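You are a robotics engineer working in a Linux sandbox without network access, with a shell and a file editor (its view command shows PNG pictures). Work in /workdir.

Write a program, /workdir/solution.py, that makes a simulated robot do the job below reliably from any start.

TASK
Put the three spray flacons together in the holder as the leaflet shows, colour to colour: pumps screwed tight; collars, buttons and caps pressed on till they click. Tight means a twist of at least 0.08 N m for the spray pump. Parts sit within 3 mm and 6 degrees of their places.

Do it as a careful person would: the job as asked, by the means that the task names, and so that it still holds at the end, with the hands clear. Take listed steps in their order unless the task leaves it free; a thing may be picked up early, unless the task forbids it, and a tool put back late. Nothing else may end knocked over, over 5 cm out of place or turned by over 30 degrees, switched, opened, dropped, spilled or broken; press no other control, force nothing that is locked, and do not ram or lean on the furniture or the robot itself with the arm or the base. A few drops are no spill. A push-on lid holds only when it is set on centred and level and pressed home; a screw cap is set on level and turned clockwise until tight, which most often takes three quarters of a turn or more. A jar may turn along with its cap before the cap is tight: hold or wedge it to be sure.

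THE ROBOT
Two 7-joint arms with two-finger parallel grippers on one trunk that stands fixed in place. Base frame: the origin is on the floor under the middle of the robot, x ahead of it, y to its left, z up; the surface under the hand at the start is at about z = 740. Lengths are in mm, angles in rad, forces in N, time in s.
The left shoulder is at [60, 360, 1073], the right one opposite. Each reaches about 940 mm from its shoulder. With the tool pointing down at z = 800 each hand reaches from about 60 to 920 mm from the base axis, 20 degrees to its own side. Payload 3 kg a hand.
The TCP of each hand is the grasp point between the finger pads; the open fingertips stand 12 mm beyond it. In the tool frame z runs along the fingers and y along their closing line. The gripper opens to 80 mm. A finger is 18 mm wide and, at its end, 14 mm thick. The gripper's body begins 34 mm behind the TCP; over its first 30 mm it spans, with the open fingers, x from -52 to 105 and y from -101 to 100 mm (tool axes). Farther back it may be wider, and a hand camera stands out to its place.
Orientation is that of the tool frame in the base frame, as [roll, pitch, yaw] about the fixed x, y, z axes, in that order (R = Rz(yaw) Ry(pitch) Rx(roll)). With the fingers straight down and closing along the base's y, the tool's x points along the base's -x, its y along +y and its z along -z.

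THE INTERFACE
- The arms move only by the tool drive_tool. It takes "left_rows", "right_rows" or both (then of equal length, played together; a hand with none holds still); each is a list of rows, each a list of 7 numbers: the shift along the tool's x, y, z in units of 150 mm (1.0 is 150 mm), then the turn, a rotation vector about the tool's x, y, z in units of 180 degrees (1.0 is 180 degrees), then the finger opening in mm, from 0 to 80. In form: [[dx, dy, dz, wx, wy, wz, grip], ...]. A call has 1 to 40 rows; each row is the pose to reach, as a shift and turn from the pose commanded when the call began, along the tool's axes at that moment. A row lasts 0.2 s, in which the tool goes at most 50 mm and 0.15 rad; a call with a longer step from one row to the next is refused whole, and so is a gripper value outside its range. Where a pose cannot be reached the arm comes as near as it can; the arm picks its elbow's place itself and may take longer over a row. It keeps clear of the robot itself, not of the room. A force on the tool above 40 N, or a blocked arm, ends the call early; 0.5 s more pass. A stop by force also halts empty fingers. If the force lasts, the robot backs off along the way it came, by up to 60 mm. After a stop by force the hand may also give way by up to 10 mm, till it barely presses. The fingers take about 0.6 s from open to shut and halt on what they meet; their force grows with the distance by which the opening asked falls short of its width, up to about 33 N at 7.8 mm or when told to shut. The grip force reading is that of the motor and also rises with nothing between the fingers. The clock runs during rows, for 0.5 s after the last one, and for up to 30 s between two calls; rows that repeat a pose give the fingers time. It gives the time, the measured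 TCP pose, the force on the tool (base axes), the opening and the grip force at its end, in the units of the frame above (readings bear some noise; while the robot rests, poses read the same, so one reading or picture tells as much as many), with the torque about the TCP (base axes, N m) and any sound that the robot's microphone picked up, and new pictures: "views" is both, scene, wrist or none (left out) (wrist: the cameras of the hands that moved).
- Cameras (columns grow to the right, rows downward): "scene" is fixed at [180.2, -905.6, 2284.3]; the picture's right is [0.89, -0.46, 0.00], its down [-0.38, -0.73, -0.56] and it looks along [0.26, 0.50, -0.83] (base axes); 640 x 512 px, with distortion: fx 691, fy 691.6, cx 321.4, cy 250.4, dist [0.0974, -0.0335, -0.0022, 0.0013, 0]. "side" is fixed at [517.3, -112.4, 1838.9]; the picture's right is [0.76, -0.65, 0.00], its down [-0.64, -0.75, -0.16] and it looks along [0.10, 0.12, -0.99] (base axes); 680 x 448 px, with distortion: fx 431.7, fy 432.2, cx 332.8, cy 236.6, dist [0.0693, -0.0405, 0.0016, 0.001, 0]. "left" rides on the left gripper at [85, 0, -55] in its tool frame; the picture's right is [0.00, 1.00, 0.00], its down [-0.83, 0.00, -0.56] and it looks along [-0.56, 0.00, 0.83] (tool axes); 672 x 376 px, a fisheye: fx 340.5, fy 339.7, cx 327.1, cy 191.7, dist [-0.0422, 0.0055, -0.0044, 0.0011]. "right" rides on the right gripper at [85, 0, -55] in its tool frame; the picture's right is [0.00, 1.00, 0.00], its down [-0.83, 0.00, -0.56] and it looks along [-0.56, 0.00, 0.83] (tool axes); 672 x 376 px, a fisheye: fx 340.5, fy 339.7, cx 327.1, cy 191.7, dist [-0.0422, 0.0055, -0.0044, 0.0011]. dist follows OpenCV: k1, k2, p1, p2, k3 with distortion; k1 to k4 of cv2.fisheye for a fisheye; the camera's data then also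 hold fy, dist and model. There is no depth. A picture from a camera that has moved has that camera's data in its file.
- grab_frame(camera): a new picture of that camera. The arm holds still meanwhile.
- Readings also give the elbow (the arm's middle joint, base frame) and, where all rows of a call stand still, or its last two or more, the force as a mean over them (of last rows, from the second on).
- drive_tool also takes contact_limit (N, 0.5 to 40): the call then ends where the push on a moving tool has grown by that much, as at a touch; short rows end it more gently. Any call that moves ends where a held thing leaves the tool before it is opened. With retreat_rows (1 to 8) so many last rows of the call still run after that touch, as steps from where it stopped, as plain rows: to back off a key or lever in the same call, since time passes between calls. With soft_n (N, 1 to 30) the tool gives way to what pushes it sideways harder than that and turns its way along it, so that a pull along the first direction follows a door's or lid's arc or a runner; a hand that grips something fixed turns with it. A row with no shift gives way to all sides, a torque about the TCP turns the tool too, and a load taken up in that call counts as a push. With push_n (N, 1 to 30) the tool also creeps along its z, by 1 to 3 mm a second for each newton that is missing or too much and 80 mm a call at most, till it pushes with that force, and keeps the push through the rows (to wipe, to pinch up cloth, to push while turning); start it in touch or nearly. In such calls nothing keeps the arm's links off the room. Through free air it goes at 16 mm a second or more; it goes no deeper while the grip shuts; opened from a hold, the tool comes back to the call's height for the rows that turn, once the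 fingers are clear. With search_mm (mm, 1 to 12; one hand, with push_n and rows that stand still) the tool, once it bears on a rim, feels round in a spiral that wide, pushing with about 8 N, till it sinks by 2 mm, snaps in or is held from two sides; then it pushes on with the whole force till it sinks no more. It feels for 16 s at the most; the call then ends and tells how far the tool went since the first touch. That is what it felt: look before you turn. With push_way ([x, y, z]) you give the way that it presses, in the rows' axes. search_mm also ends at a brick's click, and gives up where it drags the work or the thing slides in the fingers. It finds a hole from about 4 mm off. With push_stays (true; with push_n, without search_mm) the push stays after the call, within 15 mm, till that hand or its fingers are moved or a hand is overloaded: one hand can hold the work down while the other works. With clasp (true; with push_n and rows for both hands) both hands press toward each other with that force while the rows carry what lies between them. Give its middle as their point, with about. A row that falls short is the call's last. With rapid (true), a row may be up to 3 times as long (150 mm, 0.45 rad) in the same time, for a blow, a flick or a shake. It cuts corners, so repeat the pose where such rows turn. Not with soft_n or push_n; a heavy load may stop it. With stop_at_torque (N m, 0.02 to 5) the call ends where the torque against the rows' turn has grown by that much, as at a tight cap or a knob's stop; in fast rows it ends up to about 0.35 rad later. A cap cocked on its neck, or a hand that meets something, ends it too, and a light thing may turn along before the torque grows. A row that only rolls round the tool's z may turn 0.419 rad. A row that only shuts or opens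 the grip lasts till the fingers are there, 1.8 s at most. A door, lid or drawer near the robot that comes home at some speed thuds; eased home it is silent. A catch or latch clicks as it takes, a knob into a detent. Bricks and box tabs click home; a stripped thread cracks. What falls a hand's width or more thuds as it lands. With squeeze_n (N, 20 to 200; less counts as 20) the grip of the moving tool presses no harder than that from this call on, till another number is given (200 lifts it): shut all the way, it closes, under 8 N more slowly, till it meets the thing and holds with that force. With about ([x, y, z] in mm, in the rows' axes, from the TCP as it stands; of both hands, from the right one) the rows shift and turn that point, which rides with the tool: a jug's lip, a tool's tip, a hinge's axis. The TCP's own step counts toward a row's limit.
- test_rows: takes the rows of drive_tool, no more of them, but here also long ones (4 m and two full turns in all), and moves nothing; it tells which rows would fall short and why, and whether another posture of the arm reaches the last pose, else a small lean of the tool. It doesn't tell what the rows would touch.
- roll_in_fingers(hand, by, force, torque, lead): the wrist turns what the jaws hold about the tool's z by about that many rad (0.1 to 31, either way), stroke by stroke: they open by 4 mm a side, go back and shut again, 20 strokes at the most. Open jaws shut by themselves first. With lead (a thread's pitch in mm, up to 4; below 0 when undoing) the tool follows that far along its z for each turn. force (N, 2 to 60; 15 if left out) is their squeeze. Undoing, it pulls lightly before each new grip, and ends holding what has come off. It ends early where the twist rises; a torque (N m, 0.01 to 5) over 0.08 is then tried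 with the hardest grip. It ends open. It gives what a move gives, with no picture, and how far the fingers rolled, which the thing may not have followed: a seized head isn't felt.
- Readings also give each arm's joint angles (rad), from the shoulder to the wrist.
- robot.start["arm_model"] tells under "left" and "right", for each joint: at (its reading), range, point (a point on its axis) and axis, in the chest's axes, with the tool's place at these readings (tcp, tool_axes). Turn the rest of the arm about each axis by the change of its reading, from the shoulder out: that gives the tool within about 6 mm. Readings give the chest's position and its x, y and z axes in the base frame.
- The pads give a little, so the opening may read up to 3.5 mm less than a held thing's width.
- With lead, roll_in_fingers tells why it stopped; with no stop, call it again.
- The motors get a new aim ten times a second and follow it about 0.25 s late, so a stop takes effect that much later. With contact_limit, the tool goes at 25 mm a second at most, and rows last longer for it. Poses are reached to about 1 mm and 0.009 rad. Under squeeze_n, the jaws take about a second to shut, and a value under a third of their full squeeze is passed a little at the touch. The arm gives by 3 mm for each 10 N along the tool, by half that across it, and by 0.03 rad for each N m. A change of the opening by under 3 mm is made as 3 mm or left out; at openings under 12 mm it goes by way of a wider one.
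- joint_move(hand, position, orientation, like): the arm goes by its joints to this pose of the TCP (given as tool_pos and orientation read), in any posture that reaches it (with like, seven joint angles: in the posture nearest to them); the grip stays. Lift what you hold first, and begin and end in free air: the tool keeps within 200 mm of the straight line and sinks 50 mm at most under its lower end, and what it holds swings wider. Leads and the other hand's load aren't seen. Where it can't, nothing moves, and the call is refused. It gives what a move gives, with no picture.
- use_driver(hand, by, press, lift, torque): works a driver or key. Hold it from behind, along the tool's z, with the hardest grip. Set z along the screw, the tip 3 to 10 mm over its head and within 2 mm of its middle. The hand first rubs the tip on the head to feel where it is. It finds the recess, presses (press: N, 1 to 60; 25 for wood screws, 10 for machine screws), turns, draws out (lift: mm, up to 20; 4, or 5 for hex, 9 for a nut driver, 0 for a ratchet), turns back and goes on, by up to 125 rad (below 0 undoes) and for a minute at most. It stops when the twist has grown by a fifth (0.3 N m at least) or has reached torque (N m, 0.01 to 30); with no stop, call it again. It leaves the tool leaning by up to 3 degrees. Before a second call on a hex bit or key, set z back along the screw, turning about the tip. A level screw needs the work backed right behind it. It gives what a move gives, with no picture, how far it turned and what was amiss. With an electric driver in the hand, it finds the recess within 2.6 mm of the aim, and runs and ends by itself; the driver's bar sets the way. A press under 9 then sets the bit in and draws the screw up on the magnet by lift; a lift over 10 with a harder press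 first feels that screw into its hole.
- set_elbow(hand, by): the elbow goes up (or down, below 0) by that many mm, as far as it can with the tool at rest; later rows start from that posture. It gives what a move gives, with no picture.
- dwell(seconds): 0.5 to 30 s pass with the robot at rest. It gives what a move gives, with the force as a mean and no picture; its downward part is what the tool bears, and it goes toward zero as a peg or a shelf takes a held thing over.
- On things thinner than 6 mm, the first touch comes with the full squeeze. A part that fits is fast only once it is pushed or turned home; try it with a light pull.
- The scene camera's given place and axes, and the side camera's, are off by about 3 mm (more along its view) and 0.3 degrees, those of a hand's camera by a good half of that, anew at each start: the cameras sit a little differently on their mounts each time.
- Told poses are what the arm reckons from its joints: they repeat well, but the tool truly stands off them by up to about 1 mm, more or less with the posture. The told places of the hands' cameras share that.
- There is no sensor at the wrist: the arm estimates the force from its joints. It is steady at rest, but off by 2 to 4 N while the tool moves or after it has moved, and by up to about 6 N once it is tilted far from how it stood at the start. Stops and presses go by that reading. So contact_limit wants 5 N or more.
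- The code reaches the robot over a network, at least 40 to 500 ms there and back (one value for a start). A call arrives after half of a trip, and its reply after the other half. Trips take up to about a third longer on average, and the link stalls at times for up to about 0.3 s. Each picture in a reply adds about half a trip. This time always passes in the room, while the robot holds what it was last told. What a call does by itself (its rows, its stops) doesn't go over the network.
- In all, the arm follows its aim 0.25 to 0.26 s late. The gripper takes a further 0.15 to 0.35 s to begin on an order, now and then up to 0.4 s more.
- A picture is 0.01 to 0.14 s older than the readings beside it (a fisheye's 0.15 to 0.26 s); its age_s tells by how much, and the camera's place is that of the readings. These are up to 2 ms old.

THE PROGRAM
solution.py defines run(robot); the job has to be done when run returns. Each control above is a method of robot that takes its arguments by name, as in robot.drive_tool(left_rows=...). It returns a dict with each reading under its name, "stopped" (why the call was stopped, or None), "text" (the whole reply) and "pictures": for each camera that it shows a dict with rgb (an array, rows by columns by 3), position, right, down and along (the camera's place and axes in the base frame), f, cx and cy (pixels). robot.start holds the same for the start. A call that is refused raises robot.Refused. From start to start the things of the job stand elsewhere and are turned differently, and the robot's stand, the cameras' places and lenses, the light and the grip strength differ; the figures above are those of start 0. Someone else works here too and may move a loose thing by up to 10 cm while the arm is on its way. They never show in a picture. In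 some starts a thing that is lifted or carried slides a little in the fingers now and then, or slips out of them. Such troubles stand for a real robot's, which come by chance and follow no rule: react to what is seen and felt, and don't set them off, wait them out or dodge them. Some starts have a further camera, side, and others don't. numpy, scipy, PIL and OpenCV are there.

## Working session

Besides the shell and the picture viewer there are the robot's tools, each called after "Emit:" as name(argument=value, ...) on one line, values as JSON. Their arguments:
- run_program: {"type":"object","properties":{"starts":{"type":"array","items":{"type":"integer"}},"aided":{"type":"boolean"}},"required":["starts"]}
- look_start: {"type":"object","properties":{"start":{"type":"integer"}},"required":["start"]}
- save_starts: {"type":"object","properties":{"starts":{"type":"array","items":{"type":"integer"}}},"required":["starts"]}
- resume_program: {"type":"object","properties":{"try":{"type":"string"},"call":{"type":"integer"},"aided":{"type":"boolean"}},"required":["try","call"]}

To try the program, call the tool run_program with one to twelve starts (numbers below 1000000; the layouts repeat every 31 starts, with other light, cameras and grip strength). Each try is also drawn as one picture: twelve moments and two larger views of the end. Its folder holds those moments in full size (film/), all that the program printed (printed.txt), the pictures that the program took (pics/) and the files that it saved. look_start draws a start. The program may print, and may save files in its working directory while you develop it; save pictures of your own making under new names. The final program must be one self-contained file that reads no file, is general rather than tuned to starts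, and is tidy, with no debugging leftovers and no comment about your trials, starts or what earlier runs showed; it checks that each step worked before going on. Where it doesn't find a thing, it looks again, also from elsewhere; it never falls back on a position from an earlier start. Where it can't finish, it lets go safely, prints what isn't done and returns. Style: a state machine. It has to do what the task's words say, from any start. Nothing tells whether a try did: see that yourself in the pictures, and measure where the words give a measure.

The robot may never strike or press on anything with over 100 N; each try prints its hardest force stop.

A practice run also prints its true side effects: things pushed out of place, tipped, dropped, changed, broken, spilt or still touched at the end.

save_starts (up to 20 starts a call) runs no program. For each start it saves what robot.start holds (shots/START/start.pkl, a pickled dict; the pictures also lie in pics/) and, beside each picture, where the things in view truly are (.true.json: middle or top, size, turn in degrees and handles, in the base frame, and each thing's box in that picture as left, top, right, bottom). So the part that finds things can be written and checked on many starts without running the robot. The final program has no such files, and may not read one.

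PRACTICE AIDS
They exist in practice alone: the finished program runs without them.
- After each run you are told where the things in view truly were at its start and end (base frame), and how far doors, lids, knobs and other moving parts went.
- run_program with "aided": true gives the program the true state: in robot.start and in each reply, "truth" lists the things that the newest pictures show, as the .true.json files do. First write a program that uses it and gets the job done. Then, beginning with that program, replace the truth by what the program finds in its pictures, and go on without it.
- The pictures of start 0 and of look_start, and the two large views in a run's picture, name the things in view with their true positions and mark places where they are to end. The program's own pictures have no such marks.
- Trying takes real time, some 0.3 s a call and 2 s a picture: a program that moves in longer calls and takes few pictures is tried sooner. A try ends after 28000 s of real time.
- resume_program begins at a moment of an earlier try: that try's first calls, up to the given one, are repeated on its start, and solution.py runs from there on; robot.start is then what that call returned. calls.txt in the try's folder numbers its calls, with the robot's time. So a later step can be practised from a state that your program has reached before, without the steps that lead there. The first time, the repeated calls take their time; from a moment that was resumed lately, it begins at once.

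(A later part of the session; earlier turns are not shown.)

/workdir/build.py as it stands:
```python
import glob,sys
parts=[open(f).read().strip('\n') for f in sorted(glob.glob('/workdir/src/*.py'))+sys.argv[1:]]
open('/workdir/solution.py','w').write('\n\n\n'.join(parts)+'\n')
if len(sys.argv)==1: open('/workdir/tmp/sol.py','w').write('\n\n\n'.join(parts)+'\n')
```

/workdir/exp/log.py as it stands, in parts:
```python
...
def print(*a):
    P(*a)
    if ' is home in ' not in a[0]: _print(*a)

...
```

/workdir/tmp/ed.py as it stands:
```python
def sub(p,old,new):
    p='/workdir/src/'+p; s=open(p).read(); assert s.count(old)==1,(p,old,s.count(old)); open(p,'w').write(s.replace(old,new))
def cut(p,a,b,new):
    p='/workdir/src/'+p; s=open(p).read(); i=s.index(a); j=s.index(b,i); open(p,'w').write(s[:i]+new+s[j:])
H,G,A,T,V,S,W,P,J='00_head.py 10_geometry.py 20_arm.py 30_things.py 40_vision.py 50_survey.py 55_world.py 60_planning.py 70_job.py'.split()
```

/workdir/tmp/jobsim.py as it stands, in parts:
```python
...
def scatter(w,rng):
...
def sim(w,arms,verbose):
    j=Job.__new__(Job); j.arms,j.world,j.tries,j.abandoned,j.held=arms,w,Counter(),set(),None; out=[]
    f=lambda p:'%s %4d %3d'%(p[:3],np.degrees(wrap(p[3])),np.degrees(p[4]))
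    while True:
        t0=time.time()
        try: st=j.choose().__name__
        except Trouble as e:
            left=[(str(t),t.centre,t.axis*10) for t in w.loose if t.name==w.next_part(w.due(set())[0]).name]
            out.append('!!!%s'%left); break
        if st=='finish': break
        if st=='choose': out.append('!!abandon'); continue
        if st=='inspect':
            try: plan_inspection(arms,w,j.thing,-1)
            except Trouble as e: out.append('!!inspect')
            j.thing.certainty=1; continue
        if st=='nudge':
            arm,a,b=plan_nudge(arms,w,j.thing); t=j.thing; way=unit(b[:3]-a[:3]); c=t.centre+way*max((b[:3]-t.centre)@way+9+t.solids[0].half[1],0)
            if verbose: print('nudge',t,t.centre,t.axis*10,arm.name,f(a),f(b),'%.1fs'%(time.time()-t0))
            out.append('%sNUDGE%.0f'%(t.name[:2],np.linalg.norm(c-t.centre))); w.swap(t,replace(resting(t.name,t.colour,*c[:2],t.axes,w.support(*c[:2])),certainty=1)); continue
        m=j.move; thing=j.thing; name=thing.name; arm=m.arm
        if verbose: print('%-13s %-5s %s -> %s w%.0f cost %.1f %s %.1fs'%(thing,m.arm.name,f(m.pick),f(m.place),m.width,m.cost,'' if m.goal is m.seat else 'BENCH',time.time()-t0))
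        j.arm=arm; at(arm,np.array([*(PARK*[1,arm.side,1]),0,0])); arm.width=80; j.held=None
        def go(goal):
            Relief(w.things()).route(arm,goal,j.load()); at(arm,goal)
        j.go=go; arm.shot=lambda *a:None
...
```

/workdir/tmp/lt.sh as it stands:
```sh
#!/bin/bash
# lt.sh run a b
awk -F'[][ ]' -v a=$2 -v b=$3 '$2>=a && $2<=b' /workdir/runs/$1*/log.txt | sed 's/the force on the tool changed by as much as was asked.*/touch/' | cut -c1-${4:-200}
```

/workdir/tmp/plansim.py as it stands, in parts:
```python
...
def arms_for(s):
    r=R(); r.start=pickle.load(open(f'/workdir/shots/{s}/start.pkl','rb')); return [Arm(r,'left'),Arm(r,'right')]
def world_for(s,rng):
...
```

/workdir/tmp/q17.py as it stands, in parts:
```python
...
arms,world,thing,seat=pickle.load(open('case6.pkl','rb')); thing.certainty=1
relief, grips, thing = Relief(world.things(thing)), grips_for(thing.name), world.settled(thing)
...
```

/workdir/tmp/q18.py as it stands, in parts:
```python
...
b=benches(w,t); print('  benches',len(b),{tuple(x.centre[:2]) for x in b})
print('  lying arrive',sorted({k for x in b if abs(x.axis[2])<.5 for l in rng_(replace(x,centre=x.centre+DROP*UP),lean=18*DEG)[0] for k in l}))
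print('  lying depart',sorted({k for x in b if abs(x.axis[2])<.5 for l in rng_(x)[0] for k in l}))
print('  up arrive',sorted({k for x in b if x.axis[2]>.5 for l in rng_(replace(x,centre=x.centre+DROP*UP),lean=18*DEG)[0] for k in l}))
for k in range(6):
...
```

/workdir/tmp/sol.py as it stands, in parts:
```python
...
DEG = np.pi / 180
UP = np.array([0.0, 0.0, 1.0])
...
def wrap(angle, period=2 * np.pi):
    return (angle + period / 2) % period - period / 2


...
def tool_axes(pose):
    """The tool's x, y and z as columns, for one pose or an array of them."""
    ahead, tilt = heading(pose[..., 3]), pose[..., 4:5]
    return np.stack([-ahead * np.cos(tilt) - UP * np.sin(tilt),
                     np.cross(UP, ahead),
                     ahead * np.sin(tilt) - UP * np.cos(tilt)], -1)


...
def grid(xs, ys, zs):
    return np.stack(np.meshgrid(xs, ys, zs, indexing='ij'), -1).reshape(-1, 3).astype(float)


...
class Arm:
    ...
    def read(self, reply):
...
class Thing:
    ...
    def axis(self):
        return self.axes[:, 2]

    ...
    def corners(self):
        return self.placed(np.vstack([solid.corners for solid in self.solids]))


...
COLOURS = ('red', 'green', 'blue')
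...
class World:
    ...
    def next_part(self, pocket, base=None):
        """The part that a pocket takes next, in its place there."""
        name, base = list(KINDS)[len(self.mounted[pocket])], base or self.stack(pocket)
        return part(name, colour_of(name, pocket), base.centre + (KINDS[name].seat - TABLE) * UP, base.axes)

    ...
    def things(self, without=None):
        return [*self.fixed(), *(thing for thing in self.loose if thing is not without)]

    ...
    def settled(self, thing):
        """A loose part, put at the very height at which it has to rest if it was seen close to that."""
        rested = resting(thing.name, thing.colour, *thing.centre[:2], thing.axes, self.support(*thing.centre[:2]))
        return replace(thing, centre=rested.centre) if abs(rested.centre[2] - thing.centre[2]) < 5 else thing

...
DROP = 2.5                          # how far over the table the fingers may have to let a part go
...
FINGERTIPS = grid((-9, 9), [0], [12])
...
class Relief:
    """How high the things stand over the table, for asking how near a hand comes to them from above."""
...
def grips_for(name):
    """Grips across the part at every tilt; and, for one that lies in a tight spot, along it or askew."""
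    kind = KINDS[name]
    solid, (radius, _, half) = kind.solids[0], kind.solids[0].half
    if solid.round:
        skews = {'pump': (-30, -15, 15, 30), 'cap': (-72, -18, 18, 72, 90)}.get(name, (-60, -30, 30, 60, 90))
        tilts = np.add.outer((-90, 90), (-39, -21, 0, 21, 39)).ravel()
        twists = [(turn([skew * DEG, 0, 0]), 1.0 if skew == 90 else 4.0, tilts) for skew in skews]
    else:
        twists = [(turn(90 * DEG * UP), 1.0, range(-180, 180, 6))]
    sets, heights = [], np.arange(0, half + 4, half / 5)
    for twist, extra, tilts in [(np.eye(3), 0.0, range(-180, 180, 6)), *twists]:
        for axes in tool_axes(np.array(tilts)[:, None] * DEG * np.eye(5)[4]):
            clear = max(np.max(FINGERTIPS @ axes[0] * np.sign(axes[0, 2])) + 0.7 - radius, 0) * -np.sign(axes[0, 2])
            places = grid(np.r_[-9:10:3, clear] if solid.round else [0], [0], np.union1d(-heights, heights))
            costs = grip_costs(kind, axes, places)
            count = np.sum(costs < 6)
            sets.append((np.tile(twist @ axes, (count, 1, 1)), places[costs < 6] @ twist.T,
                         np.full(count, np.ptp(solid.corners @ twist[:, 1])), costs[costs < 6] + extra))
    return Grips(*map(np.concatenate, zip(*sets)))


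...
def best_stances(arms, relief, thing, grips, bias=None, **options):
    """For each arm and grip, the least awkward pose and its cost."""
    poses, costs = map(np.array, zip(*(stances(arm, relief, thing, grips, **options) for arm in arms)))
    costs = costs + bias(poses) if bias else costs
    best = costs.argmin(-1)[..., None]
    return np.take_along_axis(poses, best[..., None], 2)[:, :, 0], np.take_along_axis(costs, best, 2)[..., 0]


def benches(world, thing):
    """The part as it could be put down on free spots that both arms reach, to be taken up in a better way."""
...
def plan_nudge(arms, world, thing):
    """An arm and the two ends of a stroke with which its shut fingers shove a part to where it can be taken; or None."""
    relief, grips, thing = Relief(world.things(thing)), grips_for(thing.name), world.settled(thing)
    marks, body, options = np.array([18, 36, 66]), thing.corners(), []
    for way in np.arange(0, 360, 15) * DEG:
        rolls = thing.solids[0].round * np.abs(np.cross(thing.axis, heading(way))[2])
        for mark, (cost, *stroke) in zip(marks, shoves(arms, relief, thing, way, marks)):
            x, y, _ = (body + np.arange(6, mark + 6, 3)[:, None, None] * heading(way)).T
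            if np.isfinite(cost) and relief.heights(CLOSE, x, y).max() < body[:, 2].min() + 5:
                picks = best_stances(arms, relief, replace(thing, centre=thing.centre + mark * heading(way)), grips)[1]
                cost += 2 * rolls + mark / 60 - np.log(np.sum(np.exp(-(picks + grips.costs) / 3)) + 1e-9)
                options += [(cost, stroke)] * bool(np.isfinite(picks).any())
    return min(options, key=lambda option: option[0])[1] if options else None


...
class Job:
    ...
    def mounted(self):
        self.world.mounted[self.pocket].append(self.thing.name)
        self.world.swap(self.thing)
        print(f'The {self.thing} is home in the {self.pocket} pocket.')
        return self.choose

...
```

View /workdir/tmp/o.png

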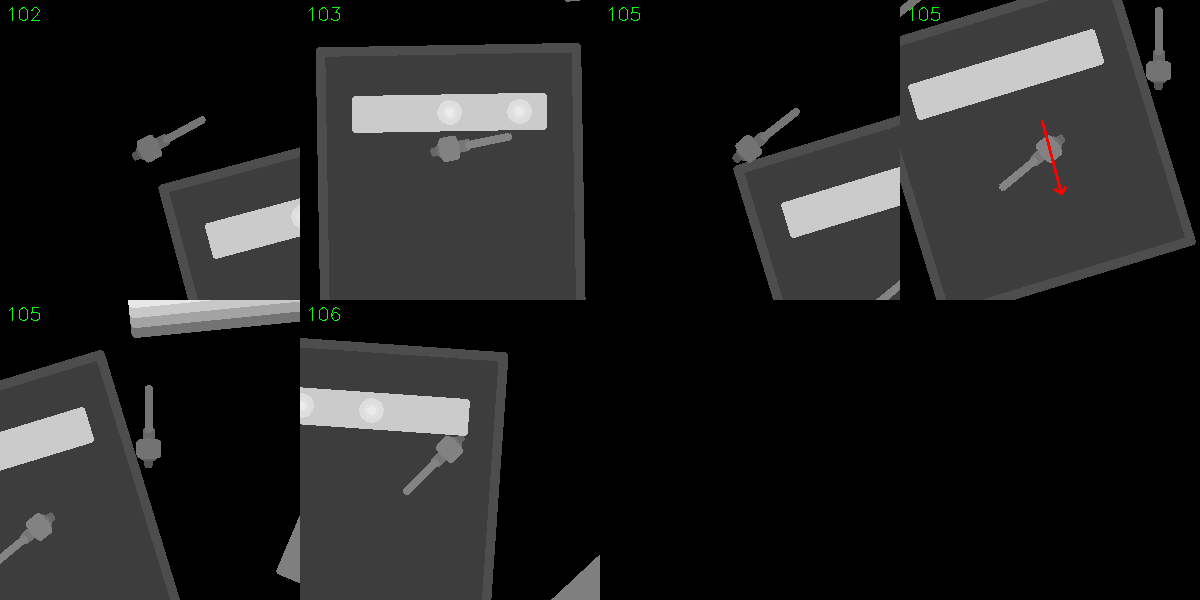

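```bash
cd /workdir/tmp; cat > q20.py <<'EOF'
from jobsim import *
np.set_printoptions(precision=1)
f=lambda p:'%s %4d %3d'%(p[:3],np.degrees(wrap(p[3])),np.degrees(p[4]))
s=int(sys.argv[1]); rng=np.random.default_rng(s); w=world_for(s%31,rng); scatter(w,rng); arms=arms_for(s%31)
t=[t for t in w.loose if t.name=='flacon' and abs(t.axis[2])<.7][0]
for p in COLOURS:
    if p!=t.colour: w.mounted[p].append('flacon')
w.loose=[o for o in w.loose if o is t or o.name!='flacon']; seat=w.next_part(t.colour)
g=grips_for(t.name); rel=Relief(w.things(t)); 
for wd in np.unique(g.widths):
    print('width',wd)
    th=np.round(np.degrees(np.arctan2(np.hypot(g.axes[:,0,2],g.axes[:,1,2]),-g.axes[:,2,2]))*np.sign(-g.axes[:,2,0])).astype(int)
    def rng_(thing,**o):
        c=best_stances(arms,rel,thing,g,**o)[1]; return [sorted(set(th[np.isfinite(x)&(g.widths==wd)].tolist())) for x in c]
    print('  pick',t.centre,t.axes[2],rng_(w.settled(t))); print('  seat',seat.centre,rng_(seat))
    b=benches(w,t); print('  benches',len(b),{tuple(x.centre[:2]) for x in b})
    print('  lying arrive',sorted({k for x in b if abs(x.axis[2])<.5 for l in rng_(replace(x,centre=x.centre+DROP*UP)) for k in l}))
    print('  up arrive',sorted({k for x in b if x.axis[2]>.5 for l in rng_(replace(x,centre=x.centre+DROP*UP)) for k in l}))
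EOF
python q20.py 100; sh lt.sh 020_start3 205 300 | cut -c1-200 | head -40
```

```text
width 29.999999999994
  pick [651.4 290.2 761. ] [-0.  1.  0.] [[], []]
  seat [738.9 -49.  778. ] [[0, 6, 12, 18], [-18, -12, -6, 0, 6, 12, 18]]
  benches 81 {(np.float64(620.0), np.float64(175.0)), (np.float64(537.5), np.float64(22.5)), (np.float64(537.5), np.float64(-90.0))}
  lying arrive [-150, -144, -138, -132, -126, -120, -114, -108, -102, -96, -90, -84, -78, -72, -66, -60, -54, 36, 42, 48, 54, 60, 66, 72, 78, 84, 90, 96, 102, 108, 114, 120, 126]
  up arrive [-60, -54, -48, -42, -36, -30, -24, -18, -12, -6, 0, 6, 12, 18, 24, 30, 36, 42, 48, 54]
width 45.99999999999401
  pick [651.4 290.2 761. ] [-0.  1.  0.] [[-108, -102, -96, -90, 90, 96, 102, 108], []]
  seat [738.9 -49.  778. ] [[-18, -12, -6, 0, 6, 12, 18], [-18, -12, -6, 0, 6, 12, 18]]
  benches 81 {(np.float64(620.0), np.float64(175.0)), (np.float64(537.5), np.float64(22.5)), (np.float64(537.5), np.float64(-90.0))}
  lying arrive [-138, -132, -126, -120, -114, -108, -102, -96, -90, -84, -78, -72, -66, -60, 42, 48, 54, 60, 66, 72, 78, 84, 90, 96, 102, 108, 114, 120]
  up arrive [-60, -54, -48, -42, -36, -30, -24, -18, -12, -6, 0, 6, 12, 18, 24, 30, 36, 42, 48, 54]
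[205 491]   seen white pump [861.8 378.6 811.4] ax[0. 0. 1.] sc0.65 ce0.12 moved [ 0.1  0.8 -0.7]  ERR[ 0.8  0.6 -1.1] tilt0
[205 491]   plan left (861.8 378.6 820.5 | -1 12) -> (765.2 87.0 827.3 | -27 12) w20 cost 0.2  0.9s
[205 491] PICK blue white pump j3 0.2
[208 501]     l 10 contac=7.0 -> [861.5 378.6 820.1] F [0.5 0.6 0.8] Mz 0.06 w 27.9  
[209 502]     l 1 squeez=28.0 -> [861.5 378.6 820.2] F [0.7 0.5 0.7] Mz 0.07 w 18.9  
[211 506]     l 6  -> [861.5 378.7 886.6] F [ 0.1 -0.5 -2.7] Mz -0.22 w 12.0 STOP  the held thing left the tool; the commanded pose is now the measured  
[211 506] AIM blue white pump j3 0.3
[215 512] TROUBLE aim 215: the white pump is not between the fingers.
[215 512] RECOVER blue white pump j3 0.4
[216 515] SURVEY blue white pump j3 0.4
[236 547]   update 5s missing [] holder [773.7  11.4 739.5] 93 0.52
[236 547]   plan left (862.5 377.3 821.3 | -1 12) -> (764.7 86.1 826.6 | -12 12) w20 cost 0.2  0.9s
[236 547] APPROACH blue white pump j3 0.3
[242 565]   seen white pump [862.5 377.8 811.7] ax[0. 0. 1.] sc0.60 ce0.12 moved [-0.1  0.5 -0.5]  ERR[ 0.5 -0.2 -0.8] tilt0
[242 565]   plan left (862.5 377.8 820.8 | -1 12) -> (764.7 86.1 826.6 | -12 12) w20 cost 0.2  0.9s
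[242 565] PICK blue white pump j3 0.1
[245 575]     l 10 contac=7.0 -> [862.5 377.8 820.8] F [ 0.3 -1.2  0. ] Mz 0.08 w 27.9  
[246 577]     l 1 squeez=28.0 -> [862.5 377.7 820.9] F [ 0.3 -1.1 -0.1] Mz 0.11 w 18.6  
[248 581] AIM blue white pump j3 0.2
[252 587]   holder [774.1  12.3 739.9] 93.1 sc0.55 moved [0.4 0.8 0.4]  ERR[ 0.1  0.3 -0.1] tilt0
[252 587]   in hand white pump [ 1.6 -0.1  9.2] ax[-0.2   0.   -0.98] sc0.35 ce0.12 shift [-0.3 -0.1  0.2] turn [ 0.  -0.5 -0. ]
[252 587]   placing (764.7 86.9 827.3 | -12 12) goal [764.9  86.8 818. ] base-pocket [-0.1 -0.1]
[252 587] MOUNT blue white pump j3 0.2
[254 594]     l 16 contac=7.0 -> [764.8  87.1 839.7] F [-0.2 -0.6  1. ] Mz 0.16 w 18.6  
[255 597]     l 7 contac=7.0 -> [764.2  87.2 832.4] F [ 0.1 -0.7  0.1] Mz 0.06 w 18.6  
[256 598]     l 3 push_n=7.0 -> [764.9  86.8 832.2] F [-2.  -0.1  6.4] Mz 0.12 w 18.6  
[258 602] TIGHTEN blue white pump j3 0.2
[258 602]   stroke left (765.0 86.9 823.1 | 33 0) 180.0
[259 603]     l 1  -> [764.5  86.9 857.9] F [ 0.3  0.1 -1.8] Mz -0.16 w 79.8  
[263 609]   holder [773.6  12.2 739.6] 93.2 sc0.62 moved [-0.5 -0.  -0.3]  ERR[-0.4  0.2 -0.4] tilt0
[263 609]   seen white pump [763.8  86.9 823.1] ax[0. 0. 1.] sc0.85 ce0.12 moved [-1.3  0.3  0.2]  ERR[-0.2  0.9 -0.4] tilt0
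[263 609]   HEIGHT 5.48
[264 613]     l 1  -> [791.6 104.4 888. ] F [ 0.5  0.2 -1. ] Mz -0.03 w 27.9  
[266 620]     l 11 contac=7.0 -> [763.8  86.9 823.7] F [-1.   0.7  1.2] Mz 0.09 w 27.9  
[267 621]     l 1 squeez=28.0 -> [763.8  86.9 823.7] F [-0.9  0.7  1.2] Mz 0.05 w 18.9  
[268 625]     l 11  -> [764.2  87.2 823. ] F [-0.5  1.4  1.1] Mz -0.01 w 29.1  
[269 629]     l 11  -> [764.5  87.2 823.9] F [-1.1 -0.1 -0.3] Mz -0.04 w 19.2  
[270 632]     l 11  -> [764.3  87.1 824. ] F [-1.3  0.1 -1.1] Mz -0.02 w 29.1  
[271 636]     l 11  -> [764.   86.7 823.2] F [-0.6  1.5 -0.2] Mz 0.02 w 18.9  
[272 640]     l 11  -> [764.3  87.  823.5] F [-0.7  0.4 -1. ] Mz -0.01 w 29.1  
```

```bash
cd /workdir/tmp; cat > e10.py <<'EOF'
from ed import *
sub(P,"""    solid, (radius, _, half) = kind.solids[0], kind.solids[0].half
""","""    solid, half = kind.solids[0], kind.solids[0].half[2]
""")
sub(P,"""        for axes in tool_axes(np.array(tilts)[:, None] * DEG * np.eye(5)[4]):
            clear = max(np.max(FINGERTIPS @ axes[0] * np.sign(axes[0, 2])) + 0.7 - radius, 0) * -np.sign(axes[0, 2])
            places = grid(np.r_[-9:10:3, clear] if solid.round else [0], [0], np.union1d(-heights, heights))
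""","""        depth, width, _ = np.ptp(solid.corners @ twist, axis=0)
        for axes in tool_axes(np.array(tilts)[:, None] * DEG * np.eye(5)[4]):
            clear = max(np.max(FINGERTIPS @ axes[0] * np.sign(axes[0, 2])) + 0.7 - depth / 2, 0) * -np.sign(axes[0, 2])
            places = grid(np.union1d(np.arange(-9, 10, 3), clear), [0], np.union1d(-heights, heights))
""")
sub(P,"np.full(count, np.ptp(solid.corners @ twist[:, 1])), costs","np.full(count, width), costs")
sub(P,'''    relief, grips, thing = Relief(world.things(thing)), grips_for(thing.name), world.settled(thing)
    marks, body, options = np.array([18, 36, 66]), thing.corners(), []
''','''    relief, grips, thing = Relief(world.things(thing)), grips_for(thing.name), world.settled(thing)
    marks, body, options = np.array([18, 36, 66]), thing.corners(), []
''')
EOF
python e10.py; cd ..; python build.py; cd tmp; python q20.py 100 | head -9;  (timeout 500 python jobsim.py -r 100 104 108 109 > r1.txt 2>&1 &  timeout 500 python jobsim.py -r 107 101 110 111 > r2.txt 2>&1; wait); cat r1.txt r2.txt
```

```text
width 29.999999999994
  pick [651.4 290.2 761. ] [-0.  1.  0.] [[], []]
  seat [738.9 -49.  778. ] [[-24, -6, 0, 6, 12, 18, 24], [-24, -18, -12, -6, 0, 6, 12, 18, 24]]
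  benches 81 {(np.float64(620.0), np.float64(175.0)), (np.float64(537.5), np.float64(22.5)), (np.float64(537.5), np.float64(-90.0))}
  lying arrive [-150, -144, -138, -132, -126, -120, -114, -108, -102, -96, -90, -84, -78, -72, -66, -60, -54, -48, 30, 36, 42, 48, 54, 60, 66, 72, 78, 84, 90, 96, 102, 108, 114, 120, 126, 132]
  up arrive [-60, -54, -48, -42, -36, -30, -24, -18, -12, -6, 0, 6, 12, 18, 24, 30, 36, 42, 48, 54]
width 45.99999999999401
  pick [651.4 290.2 761. ] [-0.  1.  0.] [[-144, -138, -132, -126, -120, -114, -108, -102, -96, -90, -84, 78, 84, 90, 96, 102, 108, 114, 120, 126], []]
  seat [738.9 -49.  778. ] [[-36, -30, -24, -18, -12, -6, 0, 6, 12, 18, 24, 30, 36], [-36, -24, -18, -12, -6, 0, 6, 12, 18, 24, 36]]
100 flL3 flL14> flL7> flR0 flL4 puL1 (r180,0) puL0 (r180,0) puL19> puL8 (l180,0) coR0 coR0 coR12> coL6 buR0 buR0 buR0 caR3 caR0 caR0 34s
104 flL0 flL0 flL0 puL0 (l180,0) puL0 (l180,0) puL0 (l180,0) coR3 coR1 coR20> coR13> coL4 buR2 buR1 buR11 caR4 caR9> caL3 caR0 30s
108 flL2 flL0 flL0 puL1 (l90,24) puL0 (l180,0) puL0 (l180,0) coL1 coR1 coL9> coR4 buL12> buL7 buR14> buL7 buR14> buR7 caR11> caL4 caR0 caR0 43s
109 flL1 flL0 flL0 puL0 (l90,18) puL0 (l180,-5) puL0 (l180,0) coR6 coR9> coR4 coR9> coR4 buR17> buL8 buR13> buR7 caR2~ buR13> buR7 caL4 caR5 caR5 47s
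107 flR1 flL0 flL2 puL2 (r90,24) puL0 (r180,0) puL0 (r180,0) coR2 coL10> coL4 coR14> coL5 buR1 buR6 buR17> buL7 caR7 caR8> caL3 caR0 38s
101 flL0 flL0 flL0 puL0 (l180,0) puL19> puR8 (l180,-6) puL21> puR8 (l180,0) coR1 coR14> coR5 coL14> coR5 buR14> buL6 buR14> buR7 buR14> buR6 caR1 caR9> caR4 caR4 50s
110 flL3 flL0 flNUDGE36 flNUDGE0 flNUDGE0 flNUDGE0 flNUDGE0 flNUDGE0 flNUDGE0 flNUDGE0 flNUDGE0 flNUDGE0 flNUDGE0 flNUDGE0 flNUDGE0 flNUDGE0 !!abandon puL1 (r90,18) puL0 (r180,0) coR10> coR4 coR10> coL4 buR1 buR13> buL6 caR0 caR3 160s
111 flL0 flL0 flL0 puL0 (l180,0) puL0 (r180,0) puL0 (l180,0) coR1 coR4 coR12> coR4 buR0 buR9 buR19> buR6 caR6 caR8> caR3 caR0 36s
```

```bash
cd /workdir/tmp; python - <<'EOF'
s=open('jobsim.py').read()
s=s.replace("c=t.centre+way*max((b[:3]-t.centre)@way+9+t.solids[0].half[1],0)","c=t.centre+b[:3]-a[:3]-9*way")
open('jobsim.py','w').write(s)
EOF
python q20.py 110; python q19.py 110; timeout 100 python jobsim.py -r 110 | head -8
```

```text
width 29.999999999994
  pick [900.3 276.4 763. ] [-1.  0.  0.] [[], []]
  seat [661.4 -16.6 778. ] [[-42, -36, -30, -24, -18, -12, -6, 0, 6, 12, 18, 24, 30, 36, 42], [-36, -30, -24, -18, -12, -6, 0, 6, 12, 18, 24, 30, 36]]
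  benches 81 {(np.float64(525.0), np.float64(95.0)), (np.float64(537.5), np.float64(-137.5)), (np.float64(620.0), np.float64(162.5))}
  lying arrive [-150, -144, -138, -132, -126, -120, -114, -108, -102, -96, -90, -84, -78, -72, -66, -60, -54, -48, 30, 36, 42, 48, 54, 60, 66, 72, 78, 84, 90, 96, 102, 108, 114, 120, 126, 132]
  up arrive [-60, -54, -48, -42, -36, -30, -24, -18, -12, -6, 0, 6, 12, 18, 24, 30, 36, 42, 48, 54, 60]
width 45.99999999999401
  pick [900.3 276.4 763. ] [-1.  0.  0.] [[], []]
  seat [661.4 -16.6 778. ] [[-42, -36, -30, -24, -18, -12, -6, 0, 6, 12, 18, 24, 30, 36, 42], [-36, -30, -24, -18, -12, -6, 0, 6, 12, 18, 24, 30]]
  benches 81 {(np.float64(525.0), np.float64(95.0)), (np.float64(537.5), np.float64(-137.5)), (np.float64(620.0), np.float64(162.5))}
  lying arrive [-144, -138, -132, -126, -120, -114, -108, -102, -96, -90, -84, -78, -72, -66, -60, -54, 30, 36, 42, 48, 54, 60, 66, 72, 78, 84, 90, 96, 102, 108, 114, 120, 126]
  up arrive [-60, -54, -48, -42, -36, -30, -24, -18, -12, -6, 0, 6, 12, 18, 24, 30, 36, 42, 48, 54, 60]
110 blue flacon [900.3 276.4 763. ] [-0.9  0.4  0. ] pick inf ('left', '[904.7 339.4 761.4] -180 -20', '[904.7 264.4 761.4] -180 -20') 4s
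110 white pump [739.5 344.5 756.6] [ 0.9  0.3 -0.2] pick 1.6 None 0s
red flacon    left  [718. 251. 810.]  171 -29 -> [809. -45. 810.]  168 -29 w30 cost 3.1  0.2s
green flacon  left  [623. 321. 804.]   11  -6 -> [735. -31. 804.]  168  -6 w30 cost 0.3  0.1s
nudge blue flacon [900. 276. 763.] [-9.  4.  0.] left [905. 339. 761.] -180 -20 [905. 264. 761.] -180 -20 11.0s
blue flacon   left  [883. 219. 769.]  154 -11 -> [610. 146. 777.] -120 -11 w30 cost 15.2 BENCH 2.1s
blue flacon   left  [607. 140. 769.] -120 -53 -> [661. -17. 804.]  -11  36 w30 cost 5.1  0.1s
white pump    left  [778. 235. 823.] -120  24 -> [809. -45. 828.]  -26  24 w20 cost 1.3  1.2s
white pump    left  [778. 165. 822.]  -14   6 -> [735. -31. 827.]  -26   6 w20 cost 0.1  1.4s
white pump    left  [730. 346. 764.]   -9  13 -> [636. 184. 766.] -109  13 w23 cost 19.3 BENCH 2.1s
```

```bash
cd /workdir/tmp; (timeout 570 python jobsim.py $(seq 0 15) > r1.txt 2>&1 &  timeout 570 python jobsim.py $(seq 16 30) > r2.txt 2>&1; wait); cat r1.txt r2.txt | cut -c1-190
```

```text
0 flL2 flL0 flL0 puL2 (l59,29) puL0 (l180,0) puL0 (r180,0) coR2 coR1 coR1 buR5 buR0 buR1 caR5 caR9> caL3 caR5 27s
1 flL0 flL0 flL0 puL0 (l180,-12) puL0 (l180,-12) puL0 (l180,0) coR4> coL0 coR1 coR1 buL0 buR1 buR2 caR7> caL3 caR8> caR3 caR3 34s
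2 flL2 flL0 flL0 puL1 (r90,18) puL0 (l180,0) puL0 (l180,0) coR1 coR1 coR1 buR1 buR0 buR1 caR3 caR8> caL4 caR10> caL3 32s
3 flL2 flL1 flL0 puL1 (r180,0) puL0 (l135,12) puL0 (l180,0) coR1 coR1 coR5 buR0 buR1 buR16> buL6 caR7> caR3 caR6 caR4 37s
4 flL1 flL2 flL5 puL0 (l135,12) puL0 (r135,18) puL1 (r180,0) coR2 coR1 coR1 buR1 buR0 buR4 caR8> caL3 caR9> caL4 caR7> caR3 33s
5 flL0 flL0 flL0 puL0 (l180,0) puL0 (l180,-12) puL0 (l180,0) coL0 coL0 coR0 buL0 buR2 buR1 caL3 caR8> caR4 caR9> caR3 32s
6 flL1 flL0 flL0 puL1 (r180,0) puL0 (r180,0) puL0 (l180,0) coR1 coR1 coR1 buR0 buR1 buR16> buL6 caR5 caL5 caR6 32s
7 flL3 flL0 flL4 puL1 (r180,0) puL0 (r180,0) puL0 (l180,0) coR0 coR0 coR0 buR0 buR1 buR0 caR7> caR3 caR9> caR0 caR4 29s
8 flL0 flL0 flL0 puL0 (l180,0) puL0 (l180,-6) puL0 (l180,0) coR2 coR0 coR0 buR2 buR0 buR1 caR5 caR9> caR4 caR5 27s
9 flL0 flL0 flL0 puL0 (l180,0) puL0 (l180,0) puL0 (l180,0) coL0 coR1 coR1 buL0 buR0 buL0 caL9> caR3 caL4 caR7 32s
10 flL1 flL0 flL0 puL0 (l135,12) puL0 (l180,0) puL0 (r180,0) coL1 coR1 coR0 buL0 buR0 buR0 caR7> caL3 caR5 caR3 27s
11 flL0 flL0 flL0 puL0 (l180,0) puL0 (l180,0) puL0 (l180,0) coR3 coR1 coR1 buR2 buR0 buR0 caR8> caL3 caR9> caL3 caR4 30s
12 flL0 flL2 flL2 puL0 (l180,0) puL0 (r180,0) puL0 (r180,0) coR1 coR1 coR1 buR0 buR0 buR1 caR7> caL3 caR21> caR5 caR3 29s
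13 flL1 flL0 flL0 puL0 (r180,0) puL0 (l180,0) puL0 (l180,0) coR1 coR0 coR1 buR0 buR0 buR2 caR6 caR8> caL4 caR9> caL3 32s
14 flR1 flL0 flL2 puL2 (r90,24) puL0 (r180,0) puL0 (r180,0) coR2 coR1 coR0 buR1 buR0 buR1 caR7> caR3 caR9> caR3 caR3 29s
15 flL2 flL0 flL0 puL1 (l90,24) puL0 (l180,0) puL0 (l180,0) coL1 coR1 coR2 buR3 buR1 buR0 caR10> caL4 caR8> caR3 caL5 20s
16 flL1 flL0 flL0 puL0 (l90,18) puL0 (l180,-5) puL0 (l180,0) coR4 coR1 coR0 buL0 buR1 buR0 caR9> caL4 caL4 caR4 27s
17 flL3 flL0 flL3 puL1 (r90,18) puL0 (r180,0) puL0 (r180,0) coR1 coR0 coR0 buR0 buR0 buR1 caR3 caR3 caR6 28s
18 flL0 flL0 flL0 puL0 (l180,0) puL0 (r180,0) puL0 (l180,0) coR1 coR1 coR0 buR0 buR0 buR1 caR4 caR3 caR4 26s
19 flL0 flL0 flL0 puL0 (l180,0) puL0 (l180,0) puL0 (l180,0) coL1 coL1 coR0 buL0 buR2 buR1 caR7> caL3 caR8> caL3 caR4 33s
20 flL1 flL0 flL1 puL0 (l180,0) puL0 (r135,0) puL0 (r180,0) coR1 coR1 coR1 buR1 buR1 buR2 caR8> caL3 caR9> caL0 caR3 32s
21 flL2 flL1 flL0 puL0 (l90,18) puL0 (l135,0) puL0 (r180,0) coL2 coR1 caR1~ coR5 buR5 buR1 buR1 caR9> caL3 caL5 caR3 26s
22 flL3 flL0 flL0 puL2 (l59,29) puL0 (l135,18) puL0 (l180,0) coR6 coR3 coR2 buL5 buL0 buL1 caR8 caR5 caR8 26s
23 flL2 flL0 flL0 puL1 (l90,24) puL0 (l180,0) puL0 (l180,0) coL2 coL1 coR1 buR2 buR1 buR0 caR9> caR4 caR7> caL3 caR6 32s
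24 flL0 flL0 flL0 puL0 (l180,0) puL0 (l180,0) puL0 (l180,0) coL1 coR1 coR2 buL2 buR1 buR0 caR8> caL4 caR8> caR4 caL3 30s
25 flL0 flL0 flL0 puL0 (r180,0) puL0 (r180,0) puL0 (r180,0) coR0 coR1 coR2 buR0 buR0 buR11> buR0 caR3 caR7> caL3 caR5 35s
26 flL1 flL0 flL0 puL1 (r90,18) puL0 (r180,0) puL0 (r180,0) coR1 coR0 coR1 buR1 buR0 buR2 caR7> caL3 caR4 caR8> caR3 31s
27 flL3 flL1 flL0 puL1 (r135,24) puL0 (l90,12) puL0 (l180,0) coR1 coL0 coR3 buR0 buR1 buR8 caR9> caR3 caR5 caR4 27s
28 flL1 flL0 flL0 puL0 (l90,17) puL0 (l180,0) puL0 (l180,0) coR3 coR2 coR2 buL0 buR1 buR8 caR16> caR4 caR7> caL3 caR8> caL3 33s
29 flL1 flL0 flL0 puL0 (r180,0) puL0 (l180,0) puL0 (l180,0) coR1 coR1 coR1 buR0 buL0 buL7 caR4 caR10> caL4 caR9> caL3 32s
30 flL1 flL0 flL0 puL0 (l90,18) puL0 (l180,0) puL0 (r180,0) coR5> coL1 coR1 coR0 buL4 buR1 buR0 caR9> caL4 caR6 caR3 28s
```

```bash
cd /workdir; python build.py exp/log.py
```

```text
(no output)
```

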